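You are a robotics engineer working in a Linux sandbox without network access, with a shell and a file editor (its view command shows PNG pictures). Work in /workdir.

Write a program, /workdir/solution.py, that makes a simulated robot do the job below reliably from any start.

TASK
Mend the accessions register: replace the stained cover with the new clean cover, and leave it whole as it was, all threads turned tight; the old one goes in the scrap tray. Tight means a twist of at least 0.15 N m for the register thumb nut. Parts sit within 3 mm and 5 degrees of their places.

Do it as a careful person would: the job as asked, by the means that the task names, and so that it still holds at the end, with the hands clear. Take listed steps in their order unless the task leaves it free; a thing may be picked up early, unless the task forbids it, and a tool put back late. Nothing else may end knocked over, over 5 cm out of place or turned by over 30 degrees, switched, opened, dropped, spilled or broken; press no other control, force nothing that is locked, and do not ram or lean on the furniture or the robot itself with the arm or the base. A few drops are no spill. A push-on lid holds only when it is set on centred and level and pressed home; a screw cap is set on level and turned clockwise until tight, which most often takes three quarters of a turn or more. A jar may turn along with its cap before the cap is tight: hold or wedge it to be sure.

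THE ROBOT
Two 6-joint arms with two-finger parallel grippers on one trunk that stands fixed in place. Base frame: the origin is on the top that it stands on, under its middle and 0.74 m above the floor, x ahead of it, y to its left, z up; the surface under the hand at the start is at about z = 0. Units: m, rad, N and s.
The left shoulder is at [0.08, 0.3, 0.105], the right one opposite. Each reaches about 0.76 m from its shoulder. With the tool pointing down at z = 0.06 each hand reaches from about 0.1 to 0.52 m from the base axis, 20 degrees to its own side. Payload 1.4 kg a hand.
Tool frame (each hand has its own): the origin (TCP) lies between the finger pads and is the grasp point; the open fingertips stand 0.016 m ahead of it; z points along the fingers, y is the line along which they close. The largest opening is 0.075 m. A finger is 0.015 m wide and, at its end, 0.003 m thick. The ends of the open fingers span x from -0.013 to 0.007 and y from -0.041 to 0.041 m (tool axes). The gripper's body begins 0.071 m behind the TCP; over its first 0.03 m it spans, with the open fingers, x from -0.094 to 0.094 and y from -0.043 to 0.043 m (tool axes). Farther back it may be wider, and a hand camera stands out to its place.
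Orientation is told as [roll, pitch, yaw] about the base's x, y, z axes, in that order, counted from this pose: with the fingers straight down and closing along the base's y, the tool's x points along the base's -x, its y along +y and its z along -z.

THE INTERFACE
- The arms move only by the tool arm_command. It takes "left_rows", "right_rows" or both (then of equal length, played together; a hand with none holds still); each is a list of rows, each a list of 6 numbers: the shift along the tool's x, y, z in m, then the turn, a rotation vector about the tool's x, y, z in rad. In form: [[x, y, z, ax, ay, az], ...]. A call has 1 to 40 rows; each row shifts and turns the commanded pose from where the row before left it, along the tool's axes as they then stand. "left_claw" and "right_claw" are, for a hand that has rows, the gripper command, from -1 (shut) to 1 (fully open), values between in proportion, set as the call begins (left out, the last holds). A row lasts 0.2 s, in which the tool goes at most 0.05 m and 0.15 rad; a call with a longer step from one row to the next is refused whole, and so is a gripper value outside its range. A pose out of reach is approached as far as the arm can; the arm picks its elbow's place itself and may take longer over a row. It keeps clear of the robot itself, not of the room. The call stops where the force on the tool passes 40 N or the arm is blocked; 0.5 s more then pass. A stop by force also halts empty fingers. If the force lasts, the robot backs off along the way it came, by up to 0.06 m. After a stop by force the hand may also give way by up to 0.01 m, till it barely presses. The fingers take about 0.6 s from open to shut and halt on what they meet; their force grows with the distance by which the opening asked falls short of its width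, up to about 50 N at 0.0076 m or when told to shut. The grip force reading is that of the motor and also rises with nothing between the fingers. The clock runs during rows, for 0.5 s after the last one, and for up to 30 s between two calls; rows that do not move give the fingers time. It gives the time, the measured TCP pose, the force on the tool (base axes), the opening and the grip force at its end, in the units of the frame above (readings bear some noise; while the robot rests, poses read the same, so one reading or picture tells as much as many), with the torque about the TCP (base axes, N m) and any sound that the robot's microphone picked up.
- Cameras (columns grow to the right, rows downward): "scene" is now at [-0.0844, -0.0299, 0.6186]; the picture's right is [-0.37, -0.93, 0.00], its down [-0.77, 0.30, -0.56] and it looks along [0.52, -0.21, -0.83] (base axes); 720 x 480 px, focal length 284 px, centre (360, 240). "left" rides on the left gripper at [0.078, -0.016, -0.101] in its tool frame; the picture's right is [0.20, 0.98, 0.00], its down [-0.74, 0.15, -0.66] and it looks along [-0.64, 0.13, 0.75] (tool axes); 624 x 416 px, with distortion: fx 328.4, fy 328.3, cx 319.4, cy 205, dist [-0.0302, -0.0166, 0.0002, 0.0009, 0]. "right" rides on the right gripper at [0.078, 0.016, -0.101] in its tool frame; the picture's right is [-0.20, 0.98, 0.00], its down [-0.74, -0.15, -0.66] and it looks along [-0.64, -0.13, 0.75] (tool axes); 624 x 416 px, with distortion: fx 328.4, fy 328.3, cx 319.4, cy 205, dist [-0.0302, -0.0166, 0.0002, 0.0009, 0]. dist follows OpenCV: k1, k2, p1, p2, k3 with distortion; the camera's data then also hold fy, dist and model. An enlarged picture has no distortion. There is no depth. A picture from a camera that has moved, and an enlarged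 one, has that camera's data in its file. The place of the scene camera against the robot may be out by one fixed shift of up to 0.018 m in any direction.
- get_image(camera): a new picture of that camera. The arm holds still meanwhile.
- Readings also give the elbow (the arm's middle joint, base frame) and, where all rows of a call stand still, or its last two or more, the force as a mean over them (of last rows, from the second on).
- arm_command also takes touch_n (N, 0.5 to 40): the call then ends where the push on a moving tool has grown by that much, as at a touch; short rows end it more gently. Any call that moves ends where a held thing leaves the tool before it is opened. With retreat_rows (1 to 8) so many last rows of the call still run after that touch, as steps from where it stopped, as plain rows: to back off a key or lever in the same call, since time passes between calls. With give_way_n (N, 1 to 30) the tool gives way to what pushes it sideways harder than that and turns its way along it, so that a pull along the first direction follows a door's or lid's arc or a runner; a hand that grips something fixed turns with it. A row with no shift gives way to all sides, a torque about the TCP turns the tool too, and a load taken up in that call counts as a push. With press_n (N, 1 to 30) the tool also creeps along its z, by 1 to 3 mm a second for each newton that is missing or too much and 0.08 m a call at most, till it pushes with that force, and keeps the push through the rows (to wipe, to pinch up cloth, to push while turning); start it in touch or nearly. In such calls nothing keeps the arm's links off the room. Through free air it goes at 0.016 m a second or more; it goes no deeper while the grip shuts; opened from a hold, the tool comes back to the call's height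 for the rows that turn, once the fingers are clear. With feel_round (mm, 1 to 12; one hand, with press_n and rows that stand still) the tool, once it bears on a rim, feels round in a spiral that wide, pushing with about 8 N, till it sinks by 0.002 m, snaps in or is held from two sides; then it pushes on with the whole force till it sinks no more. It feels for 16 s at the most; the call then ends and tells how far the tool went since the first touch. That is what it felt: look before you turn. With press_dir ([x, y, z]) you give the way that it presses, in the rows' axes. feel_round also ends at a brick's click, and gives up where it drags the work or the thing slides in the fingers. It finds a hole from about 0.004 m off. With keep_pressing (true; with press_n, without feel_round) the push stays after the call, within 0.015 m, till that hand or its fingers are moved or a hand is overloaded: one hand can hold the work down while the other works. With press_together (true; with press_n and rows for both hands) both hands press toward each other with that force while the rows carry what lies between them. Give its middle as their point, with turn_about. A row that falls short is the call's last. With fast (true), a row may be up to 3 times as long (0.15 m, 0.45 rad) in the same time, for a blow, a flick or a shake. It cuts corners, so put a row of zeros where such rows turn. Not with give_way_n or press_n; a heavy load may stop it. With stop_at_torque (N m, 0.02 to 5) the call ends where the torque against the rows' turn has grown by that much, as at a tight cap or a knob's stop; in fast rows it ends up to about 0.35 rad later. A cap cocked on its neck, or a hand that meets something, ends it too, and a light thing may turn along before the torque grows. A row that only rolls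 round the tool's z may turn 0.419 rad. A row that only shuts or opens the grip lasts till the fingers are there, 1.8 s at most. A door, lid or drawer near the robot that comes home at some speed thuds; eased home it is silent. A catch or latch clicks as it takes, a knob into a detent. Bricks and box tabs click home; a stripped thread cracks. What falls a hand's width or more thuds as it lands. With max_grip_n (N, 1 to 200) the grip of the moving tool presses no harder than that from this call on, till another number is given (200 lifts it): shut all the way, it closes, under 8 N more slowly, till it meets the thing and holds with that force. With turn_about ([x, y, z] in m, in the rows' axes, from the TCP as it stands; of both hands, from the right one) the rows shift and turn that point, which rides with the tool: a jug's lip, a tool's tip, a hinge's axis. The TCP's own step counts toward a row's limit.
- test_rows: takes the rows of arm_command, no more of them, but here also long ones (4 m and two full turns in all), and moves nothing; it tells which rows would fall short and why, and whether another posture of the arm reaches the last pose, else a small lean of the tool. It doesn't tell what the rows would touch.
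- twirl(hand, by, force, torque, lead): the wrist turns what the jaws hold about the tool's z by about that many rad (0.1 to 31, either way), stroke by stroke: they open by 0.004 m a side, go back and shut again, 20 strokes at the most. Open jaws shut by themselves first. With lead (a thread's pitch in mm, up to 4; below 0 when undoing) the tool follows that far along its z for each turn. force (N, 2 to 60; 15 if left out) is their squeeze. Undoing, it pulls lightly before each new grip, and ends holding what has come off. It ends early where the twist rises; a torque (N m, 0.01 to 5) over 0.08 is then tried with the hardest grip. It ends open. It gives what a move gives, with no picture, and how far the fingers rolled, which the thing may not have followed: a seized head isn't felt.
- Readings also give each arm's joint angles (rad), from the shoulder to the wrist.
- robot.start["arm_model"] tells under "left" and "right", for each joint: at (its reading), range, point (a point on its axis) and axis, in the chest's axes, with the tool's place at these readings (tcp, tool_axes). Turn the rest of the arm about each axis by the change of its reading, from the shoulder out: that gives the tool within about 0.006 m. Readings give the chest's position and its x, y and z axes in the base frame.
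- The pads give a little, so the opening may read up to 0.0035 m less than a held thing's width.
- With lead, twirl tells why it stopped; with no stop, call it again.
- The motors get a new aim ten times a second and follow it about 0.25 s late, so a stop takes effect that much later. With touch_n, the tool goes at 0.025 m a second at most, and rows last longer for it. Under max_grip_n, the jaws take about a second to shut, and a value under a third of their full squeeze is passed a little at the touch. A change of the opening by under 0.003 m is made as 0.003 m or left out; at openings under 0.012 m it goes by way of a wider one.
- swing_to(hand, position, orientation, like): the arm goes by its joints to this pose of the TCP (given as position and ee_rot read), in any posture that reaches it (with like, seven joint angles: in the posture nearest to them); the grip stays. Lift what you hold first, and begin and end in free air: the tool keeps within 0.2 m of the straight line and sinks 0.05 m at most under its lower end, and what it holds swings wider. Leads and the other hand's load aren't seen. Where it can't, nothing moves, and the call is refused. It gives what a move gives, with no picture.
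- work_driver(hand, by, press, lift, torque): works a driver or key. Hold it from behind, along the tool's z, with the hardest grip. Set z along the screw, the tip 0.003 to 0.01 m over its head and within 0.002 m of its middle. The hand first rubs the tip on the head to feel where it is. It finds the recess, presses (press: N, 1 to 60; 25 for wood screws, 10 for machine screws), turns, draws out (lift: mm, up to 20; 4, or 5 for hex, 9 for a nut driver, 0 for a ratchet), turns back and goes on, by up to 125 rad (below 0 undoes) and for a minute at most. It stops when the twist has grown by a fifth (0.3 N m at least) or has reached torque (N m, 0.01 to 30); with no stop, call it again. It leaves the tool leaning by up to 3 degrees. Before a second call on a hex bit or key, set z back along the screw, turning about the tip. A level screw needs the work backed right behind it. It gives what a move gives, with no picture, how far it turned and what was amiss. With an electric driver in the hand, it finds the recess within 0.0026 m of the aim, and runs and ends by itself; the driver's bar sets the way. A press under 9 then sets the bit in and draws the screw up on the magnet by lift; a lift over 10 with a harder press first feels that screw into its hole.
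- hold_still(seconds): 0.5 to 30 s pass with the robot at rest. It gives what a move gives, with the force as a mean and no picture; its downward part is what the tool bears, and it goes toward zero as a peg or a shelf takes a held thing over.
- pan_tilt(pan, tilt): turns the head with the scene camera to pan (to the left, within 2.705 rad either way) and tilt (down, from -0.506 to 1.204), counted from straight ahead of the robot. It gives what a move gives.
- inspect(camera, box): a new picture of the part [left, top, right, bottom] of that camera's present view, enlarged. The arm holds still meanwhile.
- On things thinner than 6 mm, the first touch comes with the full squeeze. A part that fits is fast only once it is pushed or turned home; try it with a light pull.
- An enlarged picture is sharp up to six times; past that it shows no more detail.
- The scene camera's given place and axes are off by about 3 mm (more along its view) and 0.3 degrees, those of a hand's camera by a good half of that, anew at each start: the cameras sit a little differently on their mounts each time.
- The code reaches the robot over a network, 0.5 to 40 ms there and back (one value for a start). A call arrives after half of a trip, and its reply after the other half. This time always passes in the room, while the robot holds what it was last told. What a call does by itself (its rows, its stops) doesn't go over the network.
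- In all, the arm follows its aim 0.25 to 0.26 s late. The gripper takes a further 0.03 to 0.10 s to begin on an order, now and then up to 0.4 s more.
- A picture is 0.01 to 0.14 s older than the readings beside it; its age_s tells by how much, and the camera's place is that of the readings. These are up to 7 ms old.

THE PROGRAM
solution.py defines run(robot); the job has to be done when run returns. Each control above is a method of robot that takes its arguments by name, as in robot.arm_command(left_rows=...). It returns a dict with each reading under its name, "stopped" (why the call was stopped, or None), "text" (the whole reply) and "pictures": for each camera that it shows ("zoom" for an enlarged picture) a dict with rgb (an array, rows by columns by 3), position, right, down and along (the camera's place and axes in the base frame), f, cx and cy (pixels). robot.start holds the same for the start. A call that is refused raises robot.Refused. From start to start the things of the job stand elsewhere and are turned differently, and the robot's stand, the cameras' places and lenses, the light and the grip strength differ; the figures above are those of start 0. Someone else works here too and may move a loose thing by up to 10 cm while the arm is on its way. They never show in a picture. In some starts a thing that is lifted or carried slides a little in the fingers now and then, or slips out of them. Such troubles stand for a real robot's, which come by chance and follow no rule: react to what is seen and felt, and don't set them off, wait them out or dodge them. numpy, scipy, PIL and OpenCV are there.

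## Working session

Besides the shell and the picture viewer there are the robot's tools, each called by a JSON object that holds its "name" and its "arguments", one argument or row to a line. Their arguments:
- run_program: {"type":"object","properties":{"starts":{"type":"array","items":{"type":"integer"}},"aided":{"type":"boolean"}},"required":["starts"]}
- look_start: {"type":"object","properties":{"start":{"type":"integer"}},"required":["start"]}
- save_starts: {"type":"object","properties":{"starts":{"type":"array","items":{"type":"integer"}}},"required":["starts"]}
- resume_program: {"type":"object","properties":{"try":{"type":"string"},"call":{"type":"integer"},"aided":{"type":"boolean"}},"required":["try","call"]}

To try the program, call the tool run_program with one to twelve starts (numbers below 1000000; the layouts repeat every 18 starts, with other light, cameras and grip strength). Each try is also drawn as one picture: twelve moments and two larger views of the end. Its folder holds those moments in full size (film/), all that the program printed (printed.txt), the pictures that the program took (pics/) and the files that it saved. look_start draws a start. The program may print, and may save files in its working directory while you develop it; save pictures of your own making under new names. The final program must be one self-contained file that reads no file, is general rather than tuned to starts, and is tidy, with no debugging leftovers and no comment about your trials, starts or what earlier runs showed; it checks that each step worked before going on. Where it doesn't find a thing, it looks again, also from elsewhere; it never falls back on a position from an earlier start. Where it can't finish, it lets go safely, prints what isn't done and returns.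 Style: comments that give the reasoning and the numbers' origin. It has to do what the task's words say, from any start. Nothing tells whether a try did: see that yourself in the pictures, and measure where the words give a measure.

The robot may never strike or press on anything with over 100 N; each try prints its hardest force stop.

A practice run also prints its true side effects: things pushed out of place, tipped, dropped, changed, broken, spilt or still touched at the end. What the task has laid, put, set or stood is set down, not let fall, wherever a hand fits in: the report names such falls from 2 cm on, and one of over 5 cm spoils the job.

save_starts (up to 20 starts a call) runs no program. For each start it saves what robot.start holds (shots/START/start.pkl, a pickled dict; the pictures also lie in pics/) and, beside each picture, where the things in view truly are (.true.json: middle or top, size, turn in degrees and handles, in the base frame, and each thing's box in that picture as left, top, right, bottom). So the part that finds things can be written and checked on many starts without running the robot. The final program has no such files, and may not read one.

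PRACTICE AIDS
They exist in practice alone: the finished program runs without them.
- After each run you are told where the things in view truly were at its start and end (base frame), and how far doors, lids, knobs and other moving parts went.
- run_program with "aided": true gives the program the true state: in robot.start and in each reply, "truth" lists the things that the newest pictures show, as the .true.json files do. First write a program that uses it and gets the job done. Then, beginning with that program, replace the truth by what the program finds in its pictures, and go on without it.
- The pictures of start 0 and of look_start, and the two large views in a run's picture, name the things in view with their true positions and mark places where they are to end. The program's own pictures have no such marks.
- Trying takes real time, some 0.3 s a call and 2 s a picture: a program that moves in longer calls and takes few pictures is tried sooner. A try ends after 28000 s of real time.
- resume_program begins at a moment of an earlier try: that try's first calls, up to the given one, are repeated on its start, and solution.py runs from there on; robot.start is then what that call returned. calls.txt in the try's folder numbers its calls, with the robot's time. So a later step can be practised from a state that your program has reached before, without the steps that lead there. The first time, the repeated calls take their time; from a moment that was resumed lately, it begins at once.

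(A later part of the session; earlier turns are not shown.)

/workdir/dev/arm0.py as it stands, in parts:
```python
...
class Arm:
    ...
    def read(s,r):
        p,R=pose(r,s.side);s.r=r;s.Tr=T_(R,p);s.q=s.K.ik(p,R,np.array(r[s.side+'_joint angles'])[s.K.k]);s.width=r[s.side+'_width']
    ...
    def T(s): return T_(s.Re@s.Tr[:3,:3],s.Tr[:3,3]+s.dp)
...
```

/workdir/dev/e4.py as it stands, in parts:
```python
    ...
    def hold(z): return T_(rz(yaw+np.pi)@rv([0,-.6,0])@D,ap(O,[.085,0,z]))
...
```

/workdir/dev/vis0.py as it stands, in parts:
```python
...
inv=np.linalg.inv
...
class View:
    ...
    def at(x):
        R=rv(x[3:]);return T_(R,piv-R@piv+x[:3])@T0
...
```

```bash
mkdir -p /workdir/src; cd /workdir/src; cat > p1_head.py <<'E'
"""Mend the accessions register: swap its stained cover for the clean one.

One hand holds the register down while the other unscrews the two thumb nuts and parks them
on the table. The stained cover is lifted off its posts and laid in the scrap tray, the clean
one is lowered onto the posts, and the nuts are screwed on again and turned tight.

The motors' readings are degrees off the truth, so each arm calibrates itself from its own
pictures of the covers, which are flat, level and of known size. The scene camera finds
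things roughly; a hand's camera measures them again just before the hand takes hold.
"""
import itertools

import cv2
import numpy as np
from numpy.linalg import inv, norm
from scipy.ndimage import distance_transform_edt, gaussian_filter1d
from scipy.spatial.transform import Rotation

# Sizes of the parts, measured in enlarged pictures. A cover's frame has its origin in the
# middle of its underside; x runs from the black binding bar toward the free end.
HALF_LENGTH, HALF_WIDTH, BOARD = 0.105, 0.075, 0.003
BAR_X, BAR_HALF, BAR_TOP = -0.091, 0.014, 0.014
HOLE_Y, HOLE_RADIUS = 0.0423, 0.00365
GOLD_X, GOLD_Y = (-0.06485, 0.09375), 0.0639      # the printed gold frame
PAGES_TOP, POST_TOP = 0.022, 0.045                # above the table
POST_CONE = 0.003                                 # a nut sinks this far before its thread bites
NUT_RADIUS, NUT_HEIGHT, BORE_RADIUS = 0.0125, 0.013, 0.00315
PITCH, THREAD_TURNS = 0.001, 6.0
TRAY_HALF, TRAY_FLOOR, TRAY_RIM = (0.125, 0.100), 0.004, 0.024
FINGERTIP = 0.016                                 # ahead of the TCP
FULL_OPENING = 0.075


class Trouble(Exception):
    """A step did not work out."""


# ---------------------------------------------------------------------------------- geometry

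UP = np.array([0.0, 0.0, 1.0])
FINGERS_DOWN = np.diag([-1.0, 1.0, -1.0])


def spin(vector):
    return Rotation.from_rotvec(vector).as_matrix()


def unspin(matrix):
    return Rotation.from_matrix(matrix).as_rotvec()


def pose(position=(0, 0, 0), rotation=np.eye(3)):
    result = np.eye(4)
    result[:3, :3], result[:3, 3] = rotation, position
    return result


def level(position, yaw):
    return pose(position, spin(yaw * UP))


def pointing_down(position, yaw):
    return pose(position, spin(yaw * UP) @ FINGERS_DOWN)


def raised(frame, height):
    return pose(height * UP) @ frame


def place(frame, points):
    return np.asarray(points, float) @ frame[:3, :3].T + frame[:3, 3]


def heading(frame):
    return np.arctan2(frame[1, 0], frame[0, 0])


def tool_yaw(frame):
    return np.arctan2(-frame[..., 0, 1], frame[..., 1, 1])


def wrap(angle):
    return (angle + np.pi) % (2 * np.pi) - np.pi


def gap(start, end):
    """Shift and turn from one pose to another, in the axes that both are given in."""
    return np.r_[end[:3, 3] - start[:3, 3], unspin(end[:3, :3] @ start[:3, :3].T)]


def nudged(frame, twist):
    return pose(frame[:3, 3] + twist[:3], spin(twist[3:]) @ frame[:3, :3])


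def eased(count):
    """Shares of a path for that many rows, gentler at both ends so the soft arm doesn't swing."""
    share = np.arange(1, count + 1) / count
    return share - 0.6 * np.sin(2 * np.pi * share) / (2 * np.pi)


def box_corners(x_span, y_span, z_span):
    return np.array(list(itertools.product(x_span, y_span, z_span)), float)


def ring(centre, radius, count=16):
    angle = np.arange(count) * 2 * np.pi / count
    return np.asarray(centre) + radius * np.c_[np.cos(angle), np.sin(angle), 0 * angle]


E
cat > p2_fit.py <<'E'
# --------------------------------------------------------------- fitting outlines to pictures

class View:
    """A picture with its camera's model."""

    def __init__(self, picture):
        self.image = picture['rgb'].astype(np.float32)
        self.size = np.array(self.image.shape[1::-1])
        axes = np.array([picture['right'], picture['down'], picture['along']]).T
        self.pose = pose(picture['position'], Rotation.from_matrix(axes).as_matrix())
        self.focal = np.array([picture['f'], picture.get('fy', picture['f'])])
        # The given centre counts from the picture's corner, OpenCV from a pixel's middle.
        self.centre = np.array([picture['cx'], picture['cy']]) - 0.5
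        self.distortion = picture.get('dist')
        self.hidden = np.zeros(self.image.shape[:2], np.uint8)

    def pixels(self, points):
        """Where points, given in the camera's frame, appear."""
        depth = np.maximum(points[..., 2], 1e-3)
        x, y = points[..., 0] / depth, points[..., 1] / depth
        if self.distortion is not None:
            k1, k2, p1, p2, k3 = self.distortion
            r2 = np.minimum(x * x + y * y, 2.0)       # the polynomial folds back far outside
            gain = 1 + r2 * (k1 + r2 * (k2 + r2 * k3))
            x, y = (x * gain + 2 * p1 * x * y + p2 * (r2 + 2 * x * x),
                    y * gain + p1 * (r2 + 2 * y * y) + 2 * p2 * x * y)
        return np.stack([x, y], -1) * self.focal + self.centre

    def hide(self, points):
        """Mark what lies behind a convex body, given in the camera's frame, as unseen."""
        outline = np.clip(self.pixels(points), -5000, 5000).astype(np.int32)
        cv2.fillConvexPoly(self.hidden, cv2.convexHull(outline), 1)

    def shows(self, pixels):
        inside = ((pixels > 3) & (pixels < self.size - 4)).all(-1)
        column, row = np.moveaxis(np.clip(pixels, 0, self.size - 1).astype(int), -1, 0)
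        return inside & (self.hidden[row, column] == 0)

    def colours(self, pixels):
        pixels = pixels.astype(np.float32)
        return cv2.remap(self.image, pixels[..., 0], pixels[..., 1], cv2.INTER_LINEAR,
                         borderMode=cv2.BORDER_REPLICATE)


# Each kind of edge weighs red, green and blue so that the sum rises from inside to outside.
# The last number is 1 for a thin bright line instead of a step.
GOLD_LINE = (0, 1, 0, 1)
BOARD_EDGE = (-0.3, 1, -0.7, 0)
BAR_EDGE = (1, 0, -0.3, 0)
TO_DARKER = (-0.33, -0.33, -0.33, 0)
TO_BRIGHTER = (0.33, 0.33, 0.33, 0)
BORE_EDGE = (0.5, 0.5, 0, 0)


def line(start, end, outward, kind, step=0.004):
    """Samples of a straight edge, each a row of point, direction, outward side and kind."""
    start, end = np.array(start, float), np.array(end, float)
    count = int(norm(end - start) / step)
    points = np.linspace(start, end, count + 2)[1:-1]
    return np.c_[points, np.tile(np.r_[(end - start) / norm(end - start), outward, kind], (count, 1))]


def circle(centre, radius, kind, count=20):
    outward = ring((0, 0, 0), 1, count)
    return np.c_[centre + radius * outward, np.cross(UP, outward), outward, np.tile(kind, (count, 1))]


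def cover_edges(eye, on_register=False):
    """The edges of a cover that show from that eye, which is given in the cover's frame."""
    long, wide, inner = HALF_LENGTH, HALF_WIDTH, BAR_X + BAR_HALF
    edges = [line((x, -GOLD_Y, BOARD), (x, GOLD_Y, BOARD), (1, 0, 0), GOLD_LINE) for x in GOLD_X]
    for side in (-1, 1):
        y, outward, facing = side * wide, (0, side, 0), side * eye[1] > wide
        edges.append(line((GOLD_X[0], side * GOLD_Y, BOARD), (GOLD_X[1], side * GOLD_Y, BOARD),
                          outward, GOLD_LINE))
        edges.append(line((-long, y, BAR_TOP), (inner, y, BAR_TOP), outward,
                          TO_DARKER if facing else BAR_EDGE, 0.003))
        # Where a side of the register faces the eye, its pages blur the board's outline.
        if not (facing and on_register):
            z = 0 if facing else BOARD
            edges.append(line((inner + 0.007, y, z), (long, y, z), outward, BOARD_EDGE))
        if not on_register:
            edges.append(circle(np.array([BAR_X, side * HOLE_Y, BAR_TOP]), HOLE_RADIUS, TO_BRIGHTER))
    if not (eye[0] > long and on_register):
        z = 0 if eye[0] > long else BOARD
        edges.append(line((long, -wide, z), (long, wide, z), (1, 0, 0), BOARD_EDGE))
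    for x, foot, outward in ((-long, 0, -1), (inner, BOARD, 1)):
        facing = outward * (eye[0] - x) > 0
        edges.append(line((x, -wide, BAR_TOP), (x, wide, BAR_TOP), (outward, 0, 0),
                          TO_DARKER if facing else BAR_EDGE))
        if facing:
            edges.append(line((x, -wide, foot), (x, wide, foot), (outward, 0, 0), BAR_EDGE))
    return np.vstack(edges)


def register_edges(eye):
    return cover_edges(eye, on_register=True)


def find_edges(view, frame, edges, reach):
    """Seek each sample's edge across its direction, up to that many pixels to either side."""
    points = place(frame, edges[:, :3])
    pixels = view.pixels(points)
    along = view.pixels(place(frame, edges[:, :3] + 1e-4 * edges[:, 3:6])) - pixels
    along /= norm(along, axis=1)[:, None] + 1e-12
    across = np.c_[-along[:, 1], along[:, 0]]
    outward = ((view.pixels(place(frame, edges[:, :3] + 1e-4 * edges[:, 6:9])) - pixels) * across).sum(1)
    across *= np.sign(outward)[:, None]
    offsets = np.arange(-reach - 5, reach + 6)
    track = pixels[:, None] + offsets[:, None] * across[:, None]
    profile = np.mean([view.colours(track + shift * along[:, None]) for shift in (-1.5, 0, 1.5)], 0)
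    # The square root evens out the grain between dark and bright places.
    signal = (np.sqrt(profile + 4) * edges[:, None, 9:12]).sum(-1)
    half_line = max(1.0, 5 * np.median(abs(outward)))          # 0.5 mm, in pixels
    response = np.where(edges[:, 12:] == 1,
                        -2 * half_line ** 2 * gaussian_filter1d(signal, half_line, order=2),
                        2.5 * gaussian_filter1d(signal, 1.0, order=1))[:, 4:-4]
    before, here, after = response[:, :-2], response[:, 1:-1], response[:, 2:]
    score = np.where((here >= before) & (here > after), here, 0) * (1 - 0.5 * (offsets[5:-5] / reach) ** 2)
    best = np.arange(len(edges)), score.argmax(1)
    bend = np.minimum(before[best] - 2 * here[best] + after[best], -1e-9)
    shift = np.clip(best[1] - reach + 0.5 * (before[best] - after[best]) / bend, -reach, reach)
    found = pixels + shift[:, None] * across
    seen = (points[:, 2] > 0.02) & view.shows(pixels)
    return found, across, seen, seen & view.shows(found) & (score[best] > 0.45)


class Fit:
    """The pose in the camera's frame at which a model's edges lie best on a picture.

    The doubt is the covariance of the shift and turn away from the guess. It holds the fit
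    wherever the visible edges don't, and tells how far to seek.
    """

    def __init__(self, view, model, guess, doubt, tries=1):
        starts = np.random.default_rng(0).multivariate_normal(np.zeros(6), doubt, tries)
        starts[0] = 0
        blur = np.sqrt(np.trace(doubt[:3, :3]) + 0.05 ** 2 * np.trace(doubt[3:, 3:]))
        widest = np.clip(1.5 * blur * view.focal[0] / norm(guess[:3, 3]), 5, 20)
        reaches = [reach for reach in (20, 14, 10, 7, 5, 3, 3) if reach <= widest]
        results = [self.descend(view, model, guess, inv(doubt), twist, reaches) for twist in starts]
        _, self.twist, self.doubt, self.matched, seen = max(results, key=lambda result: result[0])
        self.pose = nudged(guess, self.twist)
        self.share = self.matched / max(seen, 1)

    @staticmethod
    def descend(view, model, guess, prior, twist, reaches):
        for reach in reaches:
            frame = nudged(guess, twist)
            edges = model(inv(frame)[:3, 3])
            found, across, seen, sharp = find_edges(view, frame, edges, reach)
            found, across = found[sharp], across[sharp]
            for step in range(5):
                frame = nudged(guess, twist)
                points = place(frame, edges[sharp, :3])
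                miss = ((view.pixels(points) - found) * across).sum(1)
                slope = across * view.focal / points[:, 2:]
                slope = np.c_[slope, -(slope * points[:, :2]).sum(1) / points[:, 2]]
                jacobian = np.c_[slope, np.cross(points - frame[:3, 3], slope)]
                # Stray edges fade out as the scale shrinks. Neighbouring samples share their
                # errors, so three of them count as one.
                scale = max(0.6 * reach / (1 + 0.6 * step), 0.7)
                weight = 1 / (3 * scale ** 2 * (1 + (miss / scale) ** 2) ** 2)
                certainty = jacobian.T @ (jacobian * weight[:, None]) + prior
                twist = twist - np.linalg.solve(certainty, jacobian.T @ (weight * miss) + prior @ twist)
        merit = np.sum(1 / (1 + miss ** 2)) - twist @ prior @ twist
        return merit, twist, inv(certainty), int(np.sum(abs(miss) < 1.5)), int(seen.sum())


E
cat > p4_arm.py <<'E'
# ------------------------------------------------------------------------------------ the arms

JOINTS = [0, 1, 3, 4, 5, 6]          # the third of the seven angles belongs to no real joint
SHOULDER, WRIST_PITCH, WRIST_YAW, WRIST_ROLL = 1, 3, 4, 5
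# How far each joint trails its command while it slides (rad), and how stiffly its motor pulls
# (N m per rad); both measured by stepping the joints and reading angle and force.
FRICTION = np.array([9.5, 27, 21.5, 16, 15, 12.5]) * 1e-3
STIFFNESS = np.array([80, 80, 80, 10, 10, 10])
STILL = [0.0] * 6


class Chain:
    """An arm's kinematics as its motors see it. All methods work on whole batches."""

    def __init__(self, model, chest):
        self.home = np.array(model['at'])[JOINTS]
        self.low, self.high = np.array(model['range'])[JOINTS].T
        self.points = np.array(model['point'])[JOINTS] + chest
        self.axes = np.array(model['axis'])[JOINTS]
        self.axes /= norm(self.axes, axis=1)[:, None]
        self.cross = np.cross(np.eye(3), self.axes[:, None])
        axes = Rotation.from_matrix(np.array(model['tool_axes']).T).as_matrix()
        self.tool = pose(np.add(model['tcp'], chest), axes)
        self.base = self.points[0] * [1, 1, 0]

    def forward(self, angles):
        """The tool's poses, and a point on each joint's axis with that axis."""
        turns = np.atleast_2d(angles) - self.home
        rotation, shift = np.tile(np.eye(3), (len(turns), 1, 1)), np.zeros((len(turns), 3))
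        points, axes = [], []
        for turn, point, axis, cross in zip(turns.T[..., None, None], self.points, self.axes, self.cross):
            points.append(rotation @ point + shift)
            axes.append(rotation @ axis)
            rotation = rotation @ (np.eye(3) + np.sin(turn) * cross + (1 - np.cos(turn)) * cross @ cross)
            shift = points[-1] - rotation @ point
        tools = np.tile(np.eye(4), (len(turns), 1, 1))
        tools[:, :3, :3], tools[:, :3, 3] = rotation @ self.tool[:3, :3], rotation @ self.tool[:3, 3] + shift
        return tools, np.stack(points, 1), np.stack(axes, 1)

    def jacobian(self, angles, point):
        """How a point that rides on the tool moves with each joint."""
        _, points, axes = self.forward(angles)
        return np.cross(axes[0], point - points[0]).T

    def inverse(self, goals, seed=None):
        """Newton's method from an elbow-up posture; also tells which goals it has reached."""
        if seed is None:
            reach, home_reach = goals[:, :3, 3] - self.base, self.tool[:3, 3] - self.base
            swing = np.arctan2(reach[:, 1], reach[:, 0]) - np.arctan2(home_reach[1], home_reach[0])
            angles = np.tile(np.r_[self.home[0], 0.3, 1.7, 1.1, self.home[4:]], (len(goals), 1))
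            angles[:, 0] += swing * np.sign(self.axes[0, 2])
            angles[:, 5] += wrap(tool_yaw(goals) - tool_yaw(self.tool) - swing) * np.sign(self.axes[5, 2])
        else:
            angles = np.tile(seed, (len(goals), 1))
        busy = np.arange(len(goals))
        for _ in range(12):
            tools, points, axes = self.forward(angles[busy])
            turn = np.cross(tools[:, :3, :3], goals[busy, :3, :3], axis=1).sum(2) / 2
            miss = np.c_[goals[busy, :3, 3] - tools[:, :3, 3], turn]
            columns = np.concatenate([np.cross(axes, tools[:, None, :3, 3] - points), axes], 2)
            normal = columns @ columns.swapaxes(1, 2) + 1e-8 * np.eye(6)
            step = np.linalg.solve(normal, columns @ miss[..., None])[..., 0]
            size = abs(step).max(1)
            angles[busy] += step * (0.5 / np.maximum(size, 0.5))[:, None]
            busy = busy[size > 1e-4]
            if not len(busy):
                break
        angles[:, 5] = wrap(angles[:, 5])
        return angles, ~np.isin(np.arange(len(goals)), busy)

    def spare(self, angles):
        """How far the nearest joint is from its stop."""
        return np.minimum(angles - self.low, self.high - angles).min(-1)


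class Arm:
    """One arm, commanded in true poses.

    What the readings get wrong is estimated by a Kalman filter. Its state holds the joints'
    zero offsets, their passing play, the camera's seat, the shift between this arm and the
    scene camera, and x, y and yaw of the thing last looked at.
    """

    OFFSET, PLAY, SEAT, SHIFT, TARGET = slice(0, 6), slice(6, 12), slice(12, 15), slice(15, 18), slice(18, 21)
    PLAY_SIZE = 0.003        # rad; the scatter of camera poses at equal readings
    MARGIN = 0.04            # rad kept from a joint's stop, for the lead that friction needs

    def __init__(self, robot, side):
        self.robot, self.side = robot, side
        self.chain = Chain(robot.start['arm_model'][side], np.array(robot.start['chest position']))
        # The sizes of the errors are those of the robot's description.
        self.error = np.zeros(21)
        self.doubt = np.diag(np.repeat([0.015, 0.035, self.PLAY_SIZE, 0.0015, 0.012, 0.002, 1],
                                       [3, 3, 6, 3, 2, 1, 3]) ** 2)
        self.target = None
        self.angles = self.chain.home
        self.take_reading(robot.start)
        self.aim = self.angles.copy()
        self.mount = None

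    def take_reading(self, reply):
        self.reply = reply
        rotation = Rotation.from_euler('xyz', self.reading('ee_rot')).as_matrix() @ FINGERS_DOWN
        self.read_pose = pose(self.reading('position'), rotation)
        # The pose is told with more digits than the angles.
        angles = self.chain.inverse(self.read_pose[None], self.reading('joint angles')[JOINTS])[0][0]
        moved, self.angles = abs(angles - self.angles), angles
        keep = np.ones(21)
        keep[self.PLAY] = np.exp(-moved / 0.1 - min(moved.sum() / 0.1, 0.2))
        self.error *= keep
        self.doubt = self.doubt * np.outer(keep, keep) + np.diag((1 - keep ** 2) * self.PLAY_SIZE ** 2)
        self.doubt[self.OFFSET, self.OFFSET] += np.diag(0.001 ** 2 * moved)    # sag varies with posture

    def reading(self, name):
        return np.array(self.reply[f'{self.side}_{name}'])

    @property
    def width(self):
        return float(self.reading('width'))

    def tool_at(self, angles, error=None):
        error = self.error if error is None else error
        tools = self.chain.forward(angles + error[..., self.OFFSET] + error[..., self.PLAY])[0]
        tools[:, :3, 3] += error[..., self.SHIFT]
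        return tools

    @property
    def tool(self):
        return self.tool_at(self.angles)[0]

    @property
    def base(self):
        return self.chain.base + self.error[self.SHIFT]

    def solve(self, goals, margin=MARGIN):
        """The readings at which the tool truly has these poses, and which of them can be had."""
        angles, reached = self.chain.inverse(pose(-self.error[self.SHIFT]) @ np.asarray(goals))
        angles -= self.error[self.OFFSET] + self.error[self.PLAY]
        return angles, reached & (self.chain.spare(angles) > margin)

    def solve_leaning(self, goals, most):
        """As solve, but the tool may lean outward about its TCP: that lengthens the reach."""
        goals = np.array(goals)
        angles, reached = self.solve(goals)
        for lean in np.arange(0.02, most + 1e-6, 0.02):
            short = np.flatnonzero(~reached)
            if not len(short):
                break
            axes = np.cross(goals[short, :3, 3] - self.base, UP)
            leaning = goals[short]
            leaning[:, :3, :3] = spin(lean * axes / norm(axes, axis=1)[:, None]) @ leaning[:, :3, :3]
            angles[short], reached[short] = self.solve(leaning)
        return angles, reached

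    # ---- moving

    def send(self, aims, opening=None, wait=0, **options):
        """Command these joint angles row by row, after so many rows of waiting for the jaws."""
        aims = np.clip(aims, self.chain.low + 0.005, self.chain.high - 0.005)
        poses = self.chain.forward(np.vstack([self.aim, aims]))[0]
        longest = np.array([0.049, 0.147]) * (3 if options.get('fast') else 1)
        rows = [STILL] * wait
        for start, end in zip(poses, poses[1:]):
            twist = gap(start, end)
            count = int(max(norm(twist[:3]) / longest[0], norm(twist[3:]) / longest[1])) + 1
            for part in range(count):
                axes = nudged(start, twist * part / count)[:3, :3]
                rows.append(np.r_[twist[:3] @ axes, twist[3:] @ axes] / count)
        # Two rows at rest let the arm arrive, and give the force as a mean.
        rows = np.array(rows + [STILL] * 2).tolist()
        if opening is not None:
            options[self.side + '_claw'] = 2 * opening / FULL_OPENING - 1
        for first in range(0, len(rows), 40):
            self.take_reading(self.robot.arm_command(**{self.side + '_rows': rows[first:first + 40]}, **options))
            if self.reply['stopped']:
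                self.aim = self.angles.copy()
                return False
        self.aim = aims[-1]
        return True

    def follow(self, path, touching=False, **options):
        """Go through these angles, each joint's command running ahead by its friction.

        A joint that is not to move keeps its command, so friction holds it exactly in place.
        """
        path, start = np.vstack([self.angles, path]), self.angles
        lead, aims = self.aim - start, []
        for before, after in zip(path, path[1:]):
            # Two milliradians of travel swing the lead all the way over.
            share = np.minimum(abs(after - before) / 0.002, 1)
            lead = lead + share * (np.sign(after - before) * FRICTION - lead)
            if not aims and not options.get('fast'):
                aims.append(before + lead)
            aims.append(after + lead)
        if not self.send(np.array(aims), **options):
            return False
        if not touching:
            # A joint that slid freely to the end trails by just its friction: that tells where
            # the command truly lies, which the rows only shift and never set.
            slid = (abs(lead) > 0.99 * FRICTION) & ((self.angles - start) * np.sign(lead) > 0.01)
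            self.aim = self.aim + 0.7 * slid * (self.angles + lead - self.aim)
        return True

    def line(self, goal, step=0.03, lean=0.1, **options):
        """Go straight to a pose, about that far in each row."""
        start = self.tool
        twist = gap(start, goal)
        count = int(1.3 * max(norm(twist[:3]) / step, norm(twist[3:]) / 0.11)) + 1
        path, reached = self.solve_leaning([nudged(start, twist * share) for share in eased(count)], lean)
        if not reached[-1] or abs(np.diff(np.vstack([self.angles, path[reached]]), axis=0)).max() > 1:
            raise Trouble(f'the {self.side} hand cannot reach')
        return self.follow(path[reached], **options)

    def jaws(self, opening, force=None):
        options = {} if force is None else {'max_grip_n': force}
        self.send(self.aim[None], opening=opening, wait=1 if opening else 4, **options)

    # ---- looking

    def picture(self, box=None):
        if box is None:
            view = View(self.robot.get_image(camera=self.side)['pictures'][self.side])
        else:
            view = View(self.robot.inspect(camera=self.side, box=box)['pictures']['zoom'])
        if self.mount is None:
            self.mount = inv(self.read_pose) @ view.pose
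        for part in hand_outline(self.width):
            view.hide(place(inv(self.mount), part))
        return view

    def camera(self, error=None):
        error = self.error if error is None else error
        return self.tool_at(self.angles, error)[0] @ pose(error[self.SEAT]) @ self.mount

    def measure(self, thing, view, tries=1):
        """Fit a thing that lies level at its known height; that corrects both it and the arm."""
        error, doubt = self.error.copy(), self.doubt.copy()
        if self.target is not thing or thing.witness is not self:
            doubt[self.TARGET], doubt[:, self.TARGET] = 0, 0
        error[self.TARGET] = *thing.pose[:2, 3], heading(thing.pose)
        doubt[self.TARGET, self.TARGET] += np.diag(np.array(thing.doubt)[[0, 0, 1]] ** 2)

        def lying(state):
            x, y, yaw = state[self.TARGET]
            return level((x, y, thing.pose[2, 3]), yaw)

        def sighted(state):
            return inv(self.camera(state)) @ lying(state)

        guess = sighted(error)
        slope = np.array([gap(guess, sighted(error + 1e-5 * unit)) / 1e-5 for unit in np.eye(21)]).T
        spread = slope @ doubt @ slope.T
        fit = Fit(view, thing.edges, guess, spread, tries)
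        self.fit = fit
        if not thing.convinced_by(fit):
            return False
        gain = doubt @ slope.T @ inv(spread)
        for _ in range(3):            # repeated, because errors of degrees are not quite linear
            error = error + gain @ gap(sighted(error), fit.pose)
        self.error, self.doubt = error, doubt - gain @ (spread - fit.doubt) @ gain.T
        self.target = thing
        thing.seen(lying(error), self)
        return True


def hand_outline(width):
    """Convex parts of the hand in the tool's frame, a little large, as its camera sees them."""
    parts = [box_corners((-0.094, 0.02), (-0.06, 0.06), (-0.10, -0.068))]
    for side in (-1, 1):
        inner = side * (width / 2 - 0.001)
        tip = box_corners((-0.011, 0.007), (inner, inner + side * 0.006), (FINGERTIP + 0.001,))
        root = box_corners((-0.03, 0.015), (inner, inner + side * 0.035), (-0.07,))
        parts.append(np.vstack([tip, root]))
    return parts


E
cat > /workdir/dev/t1.py <<'E'
exec(''.join(open('/workdir/src/'+f).read() for f in ('p1_head.py','p2_fit.py','p4_arm.py')))
import pickle,time
np.set_printoptions(precision=4,suppress=True,linewidth=200)
class R: pass
rb=R();rb.start=pickle.load(open('shots/2/start.pkl','rb'))
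for side in ('left','right'):
    a=Arm(rb,side);print(a.angles,a.tool)
    rng=np.random.default_rng(0);s=1 if side=='left' else -1
    G=[pointing_down((rng.uniform(.1,.55),s*rng.uniform(-.1,.6),rng.uniform(.02,.1)),rng.uniform(-3,3)) for i in range(5000)]
    t=time.time();q,ok=a.solve(G);print(time.time()-t,ok.mean(),abs(a.tool_at(q)-G)[ok].max())
    t=time.time();q,ok=a.solve(G[:15]);print(time.time()-t)
L=pickle.load(open('runs/005_start2/log.pkl','rb'));rb.start=L['start'];a=Arm(rb,'left');ims=[]
for e in L['log']:
    if e['name']=='arm_command': a.take_reading(e['r'])
    if e['name']=='get_image':
        rb.get_image=lambda camera:e['r'];v=a.picture();im=v.image.astype('u1')
        cs,_=cv2.findContours(v.hidden,cv2.RETR_LIST,cv2.CHAIN_APPROX_NONE);cv2.drawContours(im,cs,-1,(0,255,0),1);ims.append(im[...,::-1])
print(a.mount)
cv2.imwrite('tmp/m.png',np.vstack([np.hstack([ims[0],ims[6]]),np.hstack([ims[7],ims[9]])]))
E
cd /workdir; python3 dev/t1.py
```

```text
[0.0136 0.4379 1.3376 1.3748 1.5546 0.0166] [[-1.     -0.0031 -0.009   0.3978]
 [-0.003   0.9999 -0.016   0.292 ]
 [ 0.009  -0.016  -0.9998  0.1129]
 [ 0.      0.      0.      1.    ]]
0.0753171443939209 0.5836 2.764337823904996e-09
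0.0033500194549560547
[0.0103 0.4488 1.2885 1.4209 1.5564 0.0171] [[-0.9998  0.0072 -0.0169  0.3979]
 [ 0.007   0.9999  0.0141 -0.2934]
 [ 0.017   0.014  -0.9998  0.1216]
 [ 0.      0.      0.      1.    ]]
0.07308459281921387 0.58 3.0361878037754804e-09
0.00350189208984375
[[ 0.2036 -0.7374 -0.644   0.079 ]
 [ 0.9791  0.1523  0.135  -0.0154]
 [-0.0015 -0.658   0.753  -0.1005]
 [ 0.      0.      0.      1.    ]]
```

View /workdir/tmp/m.png

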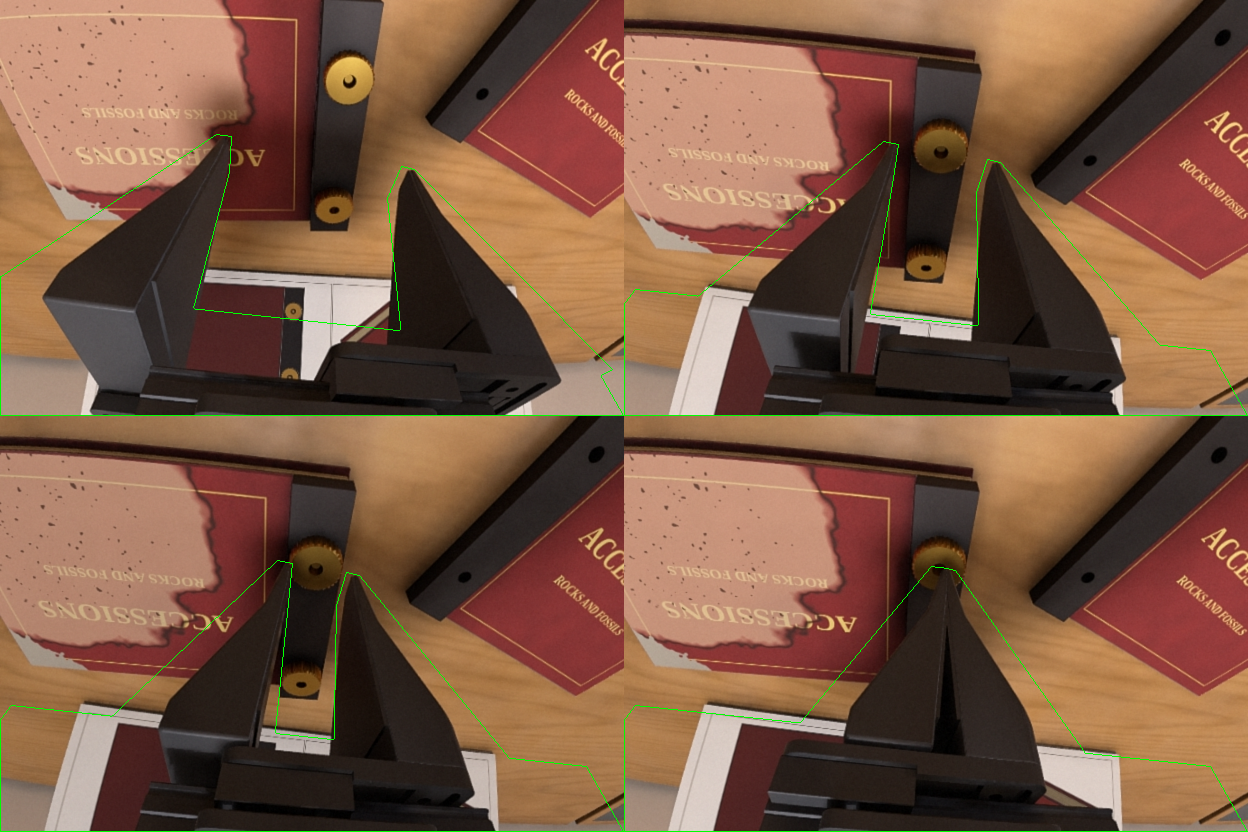

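```bash
cd /workdir; sed -i 's/(inner, inner + side \* 0.035), (-0.07,)/(inner, inner + side * 0.032), (-0.07,)/; s/(-0.06, 0.06), (-0.10, -0.068))/(-0.05, 0.05), (-0.10, -0.071))/' src/p4_arm.py
cat > dev/rec.py <<'E'

# ======== development only
import pickle, os, time, traceback
np.set_printoptions(precision=3,suppress=True,linewidth=200)
class Rec:
    def __init__(s,robot): s.robot=robot; s.log=[]; s.start=robot.start; s.note={}; s.Refused=robot.Refused; s.last=robot.start
    def __getattr__(s,name):
        def f(**kw):
            r=getattr(s.robot,name)(**kw)
            s.log.append(dict(name=name,kw=kw,r=r,note=dict(s.note)))
            if 'time' in r: s.last=r
            return r
        return f
    def save(s): pickle.dump(dict(start=s.start,log=s.log),open('log.pkl','wb'))
def truth(r,name): return [level([*t['centre'][:2],t['foot_top_z'][0]],np.radians(t['yaw'])) for t in r['truth'] if t['name']==name and 'centre' in t]
def draw(view,frame,model,name=None):
    im=view.image.astype('u1');E=model(inv(frame)[:3,3]);found,across,seen,sharp=find_edges(view,frame,E,3);u=view.pixels(place(frame,E[:,:3]))
    good=sharp&(abs(((u-found)*across).sum(1))<1.5)
    for p,s,g in zip(u,seen,good):
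        if s: cv2.circle(im,(int(round(p[0])),int(round(p[1]))),1,(0,255,0) if g else (0,128,255),-1)
    if name: cv2.imwrite(name,im[...,::-1])
    return im
E
cat > dev/e9.py <<'E'
class Thing:
    def __init__(s,name,edges,p): s.name=name;s.edges=edges;s.pose=p;s.doubt=(.005,.03);s.witness=None
    def seen(s,p,w): s.pose=p;s.witness=w;s.doubt=(.0003,.002)
    def convinced_by(s,f): return f.matched>=50 and f.share>.5
def run(robot):
    rb=Rec(robot)
    try: go(rb)
    finally: rb.save()
def swing(a,T):
    q,ok=a.solve_leaning([T],.7)
    if not ok[0]: print('unreachable');return
    d=q[0]-a.angles;n=int(1.3*abs(d).max()/.22)+2;q0=a.angles
    a.follow(q0+eased(n)[:,None]*d,fast=True);print('  swing',a.side,a.reply['time'],'miss',(a.angles-q[0])*1e3,'d',d,a.reply['stopped'])
    LAG.append((a.side,d,a.angles-q[0]))
LAG=[]
def polar(a,b,r,z,yaw=0): return pointing_down(a.base+[r*np.cos(b),r*np.sin(b),z],b+yaw)
def look(a,t,tries=1):
    v=a.picture();e0=t.pose.copy();t0=time.time();ok=a.measure(t,v,tries);f=a.fit
    print('look',a.side,t.name,ok,f.matched,round(f.share,2),'twist',f.twist[:3]*1e3,np.degrees(f.twist[3:]),'off',np.degrees(a.error[:6]),'seat',a.error[12:15]*1e3,'shift',a.error[15:18]*1e3,'thing',gap(e0,t.pose)[[0,1,5]]*[1e3,1e3,57.3],round(time.time()-t0,1),flush=True)
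    look.n+=1;draw(v,f.pose,t.edges,f'f{look.n}.png')
look.n=0
def go(rb):
    a=Arm(rb,'left');b=Arm(rb,'right')
    reg=Thing('reg',register_edges,truth(rb.start,'stained cover')[0]);reg.pose[2,3]=PAGES_TOP
    cl=Thing('clean',cover_edges,truth(rb.start,'clean cover')[0])
    swing(a,polar(a,1.3,.2,.16));swing(b,polar(b,-1.3,.2,.16))
    rb.get_image(camera='scene')
    v=View(rb.start['pictures']['scene'])
    for t in (reg,cl):
        u=v.pixels(place(inv(v.pose),t.pose[:3,3]));rb.inspect(camera='scene',box=[int(max(0,u[0]-105)),int(max(0,u[1]-70)),int(max(0,u[0]-105)+210),int(max(0,u[1]-70)+140)])
    p=place(reg.pose,[BAR_X+.03,0,.1]);d=p-a.base;br=np.arctan2(d[1],d[0])
    swing(a,polar(a,br,.2,.16))
    for k,y in enumerate((-1.8,1.8,0,-1.8)):
        swing(a,pointing_down(p-[0,0,.03*(k>0)],br+y));look(a,reg,15 if k==0 else 1)
    p=place(cl.pose,[BAR_X+.02,0,.09]);d=p-a.base;b2=np.arctan2(d[1],d[0]);y=wrap(2*(heading(cl.pose)+np.pi/2-b2))/2
    swing(a,polar(a,(br+b2)/2,.22,.14));swing(a,pointing_down(p,b2+y));look(a,cl,6)
    swing(a,polar(a,1.3,.2,.16))
    p=place(reg.pose,[.07,0,.1]);d=p-b.base;br=np.arctan2(d[1],d[0]);reg.doubt=(.005,.03)
    swing(b,polar(b,br,.2,.16));swing(b,pointing_down(p,br));look(b,reg,15);swing(b,pointing_down(p-[0,0,.03],br+1));look(b,reg)
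E
cat > dev/mk.sh <<'E'
cd /workdir; cat src/p*.py dev/rec.py dev/$1 > solution.py
E
bash dev/mk.sh e9.py
```

```text
(no output)
```

{"name": "run_program", "arguments": {
  "starts": [0,1,6,8,9,13,17,22,23,29,30,33],
  "aided": true
}}

```text
start 0: the program ran to its end; ended at 42 s after 23 calls; force stops 0; side effects: none; picture: runs/012_start0/film.png
truly, at the start (base frame, m): accessions register middle [0.253, -0.129, 0.023], turned -86.0 degrees; clean cover middle [0.222, 0.139, 0.007], turned 178.0 degrees; register thumb nut middle [0.205, -0.042, 0.042], turned -86.0 degrees; register thumb nut middle [0.288, -0.035, 0.042], turned -86.0 degrees; stained cover middle [0.253, -0.129, 0.029], turned -86.0 degrees; scrap tray top [0.34, -0.38, 0.004], turned -90.0 degrees; scrap tray middle [0.34, -0.38, 0.012], turned -90.0 degrees; register leaflet middle [0.536, 0.083, 0.133], turned -71.0 degrees
truly, at the end (base frame, m): accessions register middle [0.253, -0.129, 0.023], turned -86.0 degrees; clean cover middle [0.222, 0.139, 0.007], turned 178.0 degrees; register thumb nut middle [0.205, -0.042, 0.042], turned -86.0 degrees; register thumb nut middle [0.288, -0.035, 0.042], turned -86.0 degrees; stained cover middle [0.253, -0.129, 0.029], turned -86.0 degrees; scrap tray top [0.34, -0.38, 0.004], turned -90.0 degrees; scrap tray middle [0.34, -0.38, 0.012], turned -90.0 degrees; register leaflet middle [0.536, 0.083, 0.133], turned -71.0 degrees
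.66  -0.645] seat [0.057 0.023 0.064] shift [ 3.896 -0.692 -0.113] thing [-0.676  0.12   0.526] 0.4
  swing left 18.8 miss [ -1.672 -15.384  23.053  -9.749  -2.803 -10.286] d [-0.203 -0.019  0.151 -0.163 -0.011  3.421] None
look left reg True 200 0.91 twist [ 0.762 -3.267 -4.885] [ 0.351  0.035 -0.649] off [ 0.022  0.709  0.289  2.07   0.826 -0.564] seat [-2.913 -0.049 -0.08 ] shift [ 5.902 -0.498  0.142] thing [-0.404 -0.06   0.413] 0.1
  swing left 22.0 miss [ -2.537  12.192 -36.641  18.234  -2.403  -0.741] d [ 0.111  0.271 -0.444  0.167 -0.001 -1.679] None
look left reg True 243 0.8 twist [-2.475 -1.562 -0.948] [ 0.241 -0.297  0.133] off [-0.056  0.62   0.34   2.008  0.956 -0.77 ] seat [-3.016  0.133  0.002] shift [ 5.873 -0.726 -0.033] thing [-0.106  0.076 -0.231] 0.0
  swing left 25.2 miss [ 4.17   2.889  7.93  -3.991 -1.081  2.524] d [ 0.114 -0.269  0.461 -0.178 -0.001 -1.691] None
look left reg True 180 0.79 twist [ 1.701  1.264 -1.393] [0.025 0.155 0.261] off [-0.026  0.573  0.567  1.894  0.921 -0.704] seat [-3.165  0.03  -0.029] shift [ 6.174 -0.67   0.087] thing [ 0.027 -0.154 -0.014] 0.0
  swing left 28.4 miss [ -6.799 -23.114  10.545   6.069  -0.564  -3.741] d [-0.363 -0.552  0.482  0.057  0.002  1.677] None
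  swing left 30.7 miss [-0.208 15.488 -1.679  1.351  0.96   4.3  ] d [-0.111  0.192  0.013 -0.196  0.001 -0.859] None
look left clean True 266 0.99 twist [-1.416 -3.804 -2.179] [ 0.432 -0.181 -0.342] off [ 0.01   0.526  0.51   1.822  0.939 -0.664] seat [-3.181  0.094 -0.023] shift [ 6.287 -1.509  0.07 ] thing [-0.08   1.247  0.14 ] 0.2
  swing left 34.7 miss [ -3.375 -12.336 -11.046 -11.56    0.522  -5.223] d [-2.043 -0.249 -0.032  0.276 -0.001  0.858] None
  swing right 38.0 miss [ -1.097  32.157 -18.049 -13.836 -18.998 -14.455] d [ 1.771  0.013 -0.008 -0.01  -0.007 -0.019] None
  swing right 39.3 miss [-3.487 -7.838 19.583 -4.764  4.033 -4.842] d [ 0.001  0.044  0.098 -0.142  0.019  0.014] None
look right reg True 196 0.77 twist [-5.158 -1.105  4.236] [ 0.864  1.85  -4.192] off [-0.38  -0.376 -0.207 -0.514 -1.136  2.193] seat [ 0.114  0.02  -0.081] shift [-7.04  -2.187  0.146] thing [1.222 0.38  1.779] 0.4
  swing right 42.1 miss [ -7.734 -29.603  -3.512   9.716   7.349   1.118] d [ 0.151 -0.015  0.133 -0.105  0.016 -0.893] None
look right reg True 219 0.85 twist [3.544 4.567 2.826] [-0.024  0.261 -0.455] off [-0.407 -0.737  0.15  -0.502 -1.236  3.378] seat [2.961 1.869 0.082] shift [-3.329 -3.759 -0.161] thing [-0.699  0.407 -0.941] 0.0

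start 1: the program ran to its end; ended at 41 s after 23 calls; force stops 0; side effects: none; picture: runs/012_start1/film.png
truly, at the start (base frame, m): accessions register middle [0.374, 0.017, 0.023], turned -98.0 degrees; clean cover middle [0.257, 0.302, 0.007], turned 144.0 degrees; register thumb nut middle [0.346, 0.113, 0.042], turned -98.0 degrees; register thumb nut middle [0.429, 0.101, 0.042], turned -98.0 degrees; stained cover middle [0.374, 0.017, 0.029], turned -98.0 degrees; scrap tray top [0.34, -0.28, 0.004], turned -90.0 degrees; scrap tray middle [0.34, -0.28, 0.012], turned -90.0 degrees; register leaflet middle [0.585, 0.136, 0.133], turned -89.0 degrees
truly, at the end (base frame, m): accessions register middle [0.374, 0.017, 0.023], turned -98.0 degrees; clean cover middle [0.257, 0.302, 0.007], turned 144.0 degrees; register thumb nut middle [0.346, 0.113, 0.042], turned -98.0 degrees; register thumb nut middle [0.429, 0.101, 0.042], turned -98.0 degrees; stained cover middle [0.374, 0.017, 0.029], turned -98.0 degrees; scrap tray top [0.34, -0.28, 0.004], turned -90.0 degrees; scrap tray middle [0.34, -0.28, 0.012], turned -90.0 degrees; register leaflet middle [0.585, 0.136, 0.133], turned -89.0 degrees
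-0.454  2.191] seat [-0.006 -0.038 -0.073] shift [-1.936  1.564  0.13 ] thing [ 0.336 -0.272 -1.616] 0.5
  swing left 17.7 miss [-9.7   -0.558  9.462  3.55   3.338 -7.236] d [-0.215  0.004  0.107 -0.113  0.003  3.342] None
look left reg True 178 0.93 twist [4.366 1.775 4.576] [-0.222  0.354 -0.196] off [-0.225 -0.234 -0.126  0.538 -0.606  2.909] seat [ 0.345 -1.343 -0.08 ] shift [0.096 0.219 0.126] thing [-0.372  0.256  0.779] 0.0
  swing left 21.1 miss [  3.949  -1.485 -11.626   7.777  -1.268   2.711] d [ 0.116  0.226 -0.353  0.118 -0.    -1.693] None
look left reg True 186 0.87 twist [-1.202 -0.568 -1.107] [ 0.    -0.102  0.281] off [-0.27  -0.173 -0.151  0.514 -0.693  2.822] seat [ 0.274 -1.195 -0.09 ] shift [0.453 0.512 0.133] thing [-0.124 -0.058 -0.168] 0.0
  swing left 24.2 miss [ 1.837 -2.874  7.316 -4.302  0.989 -0.354] d [ 0.113 -0.235  0.372 -0.136  0.003 -1.69 ] None
look left reg True 257 0.82 twist [ 1.577  1.459 -0.935] [-0.07   0.198  0.244] off [-0.256 -0.223  0.024  0.476 -0.667  2.899] seat [ 0.204 -1.285 -0.076] shift [0.639 0.471 0.111] thing [ 0.016 -0.058  0.04 ] 0.0
  swing left 27.4 miss [ -2.563 -14.661   9.606  -4.155   3.16   -1.503] d [-0.34  -0.466  0.365  0.095 -0.002  1.686] None
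  swing left 29.7 miss [ 1.196 22.613 -1.196 -0.933  2.517  5.936] d [-0.362  0.085  0.122 -0.194 -0.003  0.961] None
look left clean True 281 0.97 twist [ 2.696 -0.726 -0.014] [0.192 0.305 0.845] off [-0.333 -0.382  0.064  0.281 -0.717  2.888] seat [ 0.157 -1.281  0.015] shift [ 0.006  0.236 -0.053] thing [ 0.111  0.079 -0.366] 0.2
  swing left 32.6 miss [ -7.819  -5.584 -11.602   6.131 -14.103  -3.531] d [-1.317 -0.156 -0.142  0.291 -0.    -0.965] None
  swing right 36.2 miss [ -6.008  17.246 -15.854 -10.003 -17.2   -22.602] d [ 1.991  0.014 -0.012 -0.005 -0.005  0.001] None
  swing right 38.3 miss [  3.807 -21.36   36.76    3.589   2.921  -3.782] d [ 0.006  0.722 -0.783  0.029  0.017  0.023] None
look right reg True 199 0.86 twist [-10.228  -0.275   5.23 ] [ 0.974 -1.737 -2.724] off [-0.122 -0.156 -0.098 -1.297 -2.835  0.425] seat [ 0.136 -0.021  0.119] shift [-5.672 -6.522 -0.217] thing [0.985 1.132 0.392] 0.3
  swing right 41.0 miss [  2.333   2.768   7.218 -16.863   6.297   2.496] d [ 0.089  0.003  0.124 -0.079  0.047 -0.913] None
look right reg True 214 0.81 twist [1.724 1.399 0.14 ] [-0.11   0.032 -0.252] off [-0.23  -0.145 -0.083 -1.217 -2.875  0.211] seat [ 1.091 -0.182  0.187] shift [-4.811 -5.624 -0.348] thing [-0.191 -0.147  0.216] 0.0

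start 6: the program ran to its end; ended at 41 s after 23 calls; force stops 0; side effects: none; picture: runs/012_start6/film.png
truly, at the start (base frame, m): accessions register middle [0.367, 0.085, 0.023], turned -131.0 degrees; clean cover middle [0.313, 0.432, 0.007], turned -46.0 degrees; register thumb nut middle [0.395, 0.181, 0.042], turned -131.0 degrees; register thumb nut middle [0.458, 0.126, 0.042], turned -131.0 degrees; stained cover middle [0.367, 0.085, 0.029], turned -131.0 degrees; scrap tray top [0.34, -0.23, 0.004], turned -90.0 degrees; scrap tray middle [0.34, -0.23, 0.012], turned -90.0 degrees; register leaflet middle [0.614, 0.13, 0.133], turned -90.0 degrees
truly, at the end (base frame, m): accessions register middle [0.367, 0.085, 0.023], turned -131.0 degrees; clean cover middle [0.313, 0.432, 0.007], turned -46.0 degrees; register thumb nut middle [0.395, 0.181, 0.042], turned -131.0 degrees; register thumb nut middle [0.458, 0.126, 0.042], turned -131.0 degrees; stained cover middle [0.367, 0.085, 0.029], turned -131.0 degrees; scrap tray middle [0.34, -0.23, 0.012], turned -90.0 degrees; register leaflet middle [0.614, 0.13, 0.133], turned -90.0 degrees
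.067 0.134 0.118 0.982 2.856 0.134] seat [-0.037  0.037 -0.046] shift [ 0.264 -3.375  0.081] thing [-0.046  0.586 -0.086] 1.0
  swing left 17.7 miss [ -3.276  -8.488  26.089 -10.031  -0.588  -2.321] d [-0.232 -0.004  0.118 -0.137 -0.061  3.381] None
look left reg True 200 0.88 twist [0.803 0.807 0.048] [ 0.379  0.127 -0.6  ] off [0.196 0.176 0.078 1.338 3.046 0.448] seat [-0.377 -0.574 -0.08 ] shift [ 1.985 -4.368  0.133] thing [-0.314  0.172  0.538] 0.0
  swing left 21.0 miss [  4.443  -4.172 -16.9    10.643  -3.091  -3.17 ] d [ 0.114  0.222 -0.351  0.114 -0.004 -1.687] None
look left reg True 181 0.81 twist [-1.666 -2.48  -1.554] [ 0.32  -0.193  0.196] off [0.143 0.002 0.203 1.284 3.083 0.083] seat [-0.644 -0.415  0.021] shift [ 2.971 -4.813 -0.024] thing [-0.309  0.073 -0.412] 0.0
  swing left 24.2 miss [ 1.465 -9.524 14.652 -6.35   3.124  0.674] d [ 0.114 -0.222  0.363 -0.124  0.002 -1.679] None
look left reg True 197 0.69 twist [ 1.222  0.219 -1.102] [0.138 0.133 0.291] off [0.113 0.04  0.232 1.31  3.002 0.006] seat [-0.807 -0.444  0.026] shift [ 3.036 -4.846 -0.038] thing [ 0.043  0.022 -0.119] 0.0
  swing left 27.6 miss [ -0.698 -14.051   1.276   5.985   8.425   5.239] d [-0.713 -0.417  0.296  0.114  0.     1.693] None
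  swing left 29.6 miss [ -1.443  21.653 -15.812  -3.165  -6.214   6.776] d [-0.605  0.231 -0.036 -0.186 -0.008  0.009] None
look left clean True 266 0.97 twist [ 8.68  -1.669 -0.092] [-0.002  0.559  0.029] off [0.407 0.098 0.16  1.283 2.812 0.009] seat [-0.763 -0.48  -0.043] shift [ 5.904 -4.574  0.089] thing [-2.534  1.666  0.039] 0.2
  swing left 31.8 miss [  4.392 -19.194   5.356   6.865   7.708  -2.792] d [-0.549 -0.307  0.038  0.268  0.014 -0.02 ] None
  swing right 35.7 miss [ -2.941  12.311  -8.935  12.874  -9.588 -25.444] d [ 2.204  0.011 -0.012  0.001 -0.009 -0.003] None
  swing right 38.1 miss [  5.135 -12.878   4.705  -9.686  17.186   8.551] d [ 0.003  0.801 -0.921 -0.016  0.01   0.025] None
look right reg True 260 0.85 twist [-9.259 -4.021  1.59 ] [ 2.073  1.587 -1.721] off [ 0.09  -0.194 -0.184 -1.625  0.364  1.304] seat [0.117 0.13  0.092] shift [-10.512  -0.092  -0.194] thing [1.825 0.016 1.089] 0.5
  swing right 40.8 miss [-6.981  1.417  0.188 10.996 -3.983 -0.168] d [ 0.057  0.048  0.078  0.028 -0.022 -0.967] None
look right reg False 72 0.29 twist [ 1.681 -1.344  0.07 ] [ 0.153  0.204 -0.046] off [ 0.09  -0.194 -0.184 -1.625  0.364  1.304] seat [0.117 0.13  0.092] shift [-10.512  -0.092  -0.194] thing [0. 0. 0.] 0.1

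start 8: the program ran to its end; ended at 42 s after 23 calls; force stops 0; side effects: none; picture: runs/012_start8/film.png
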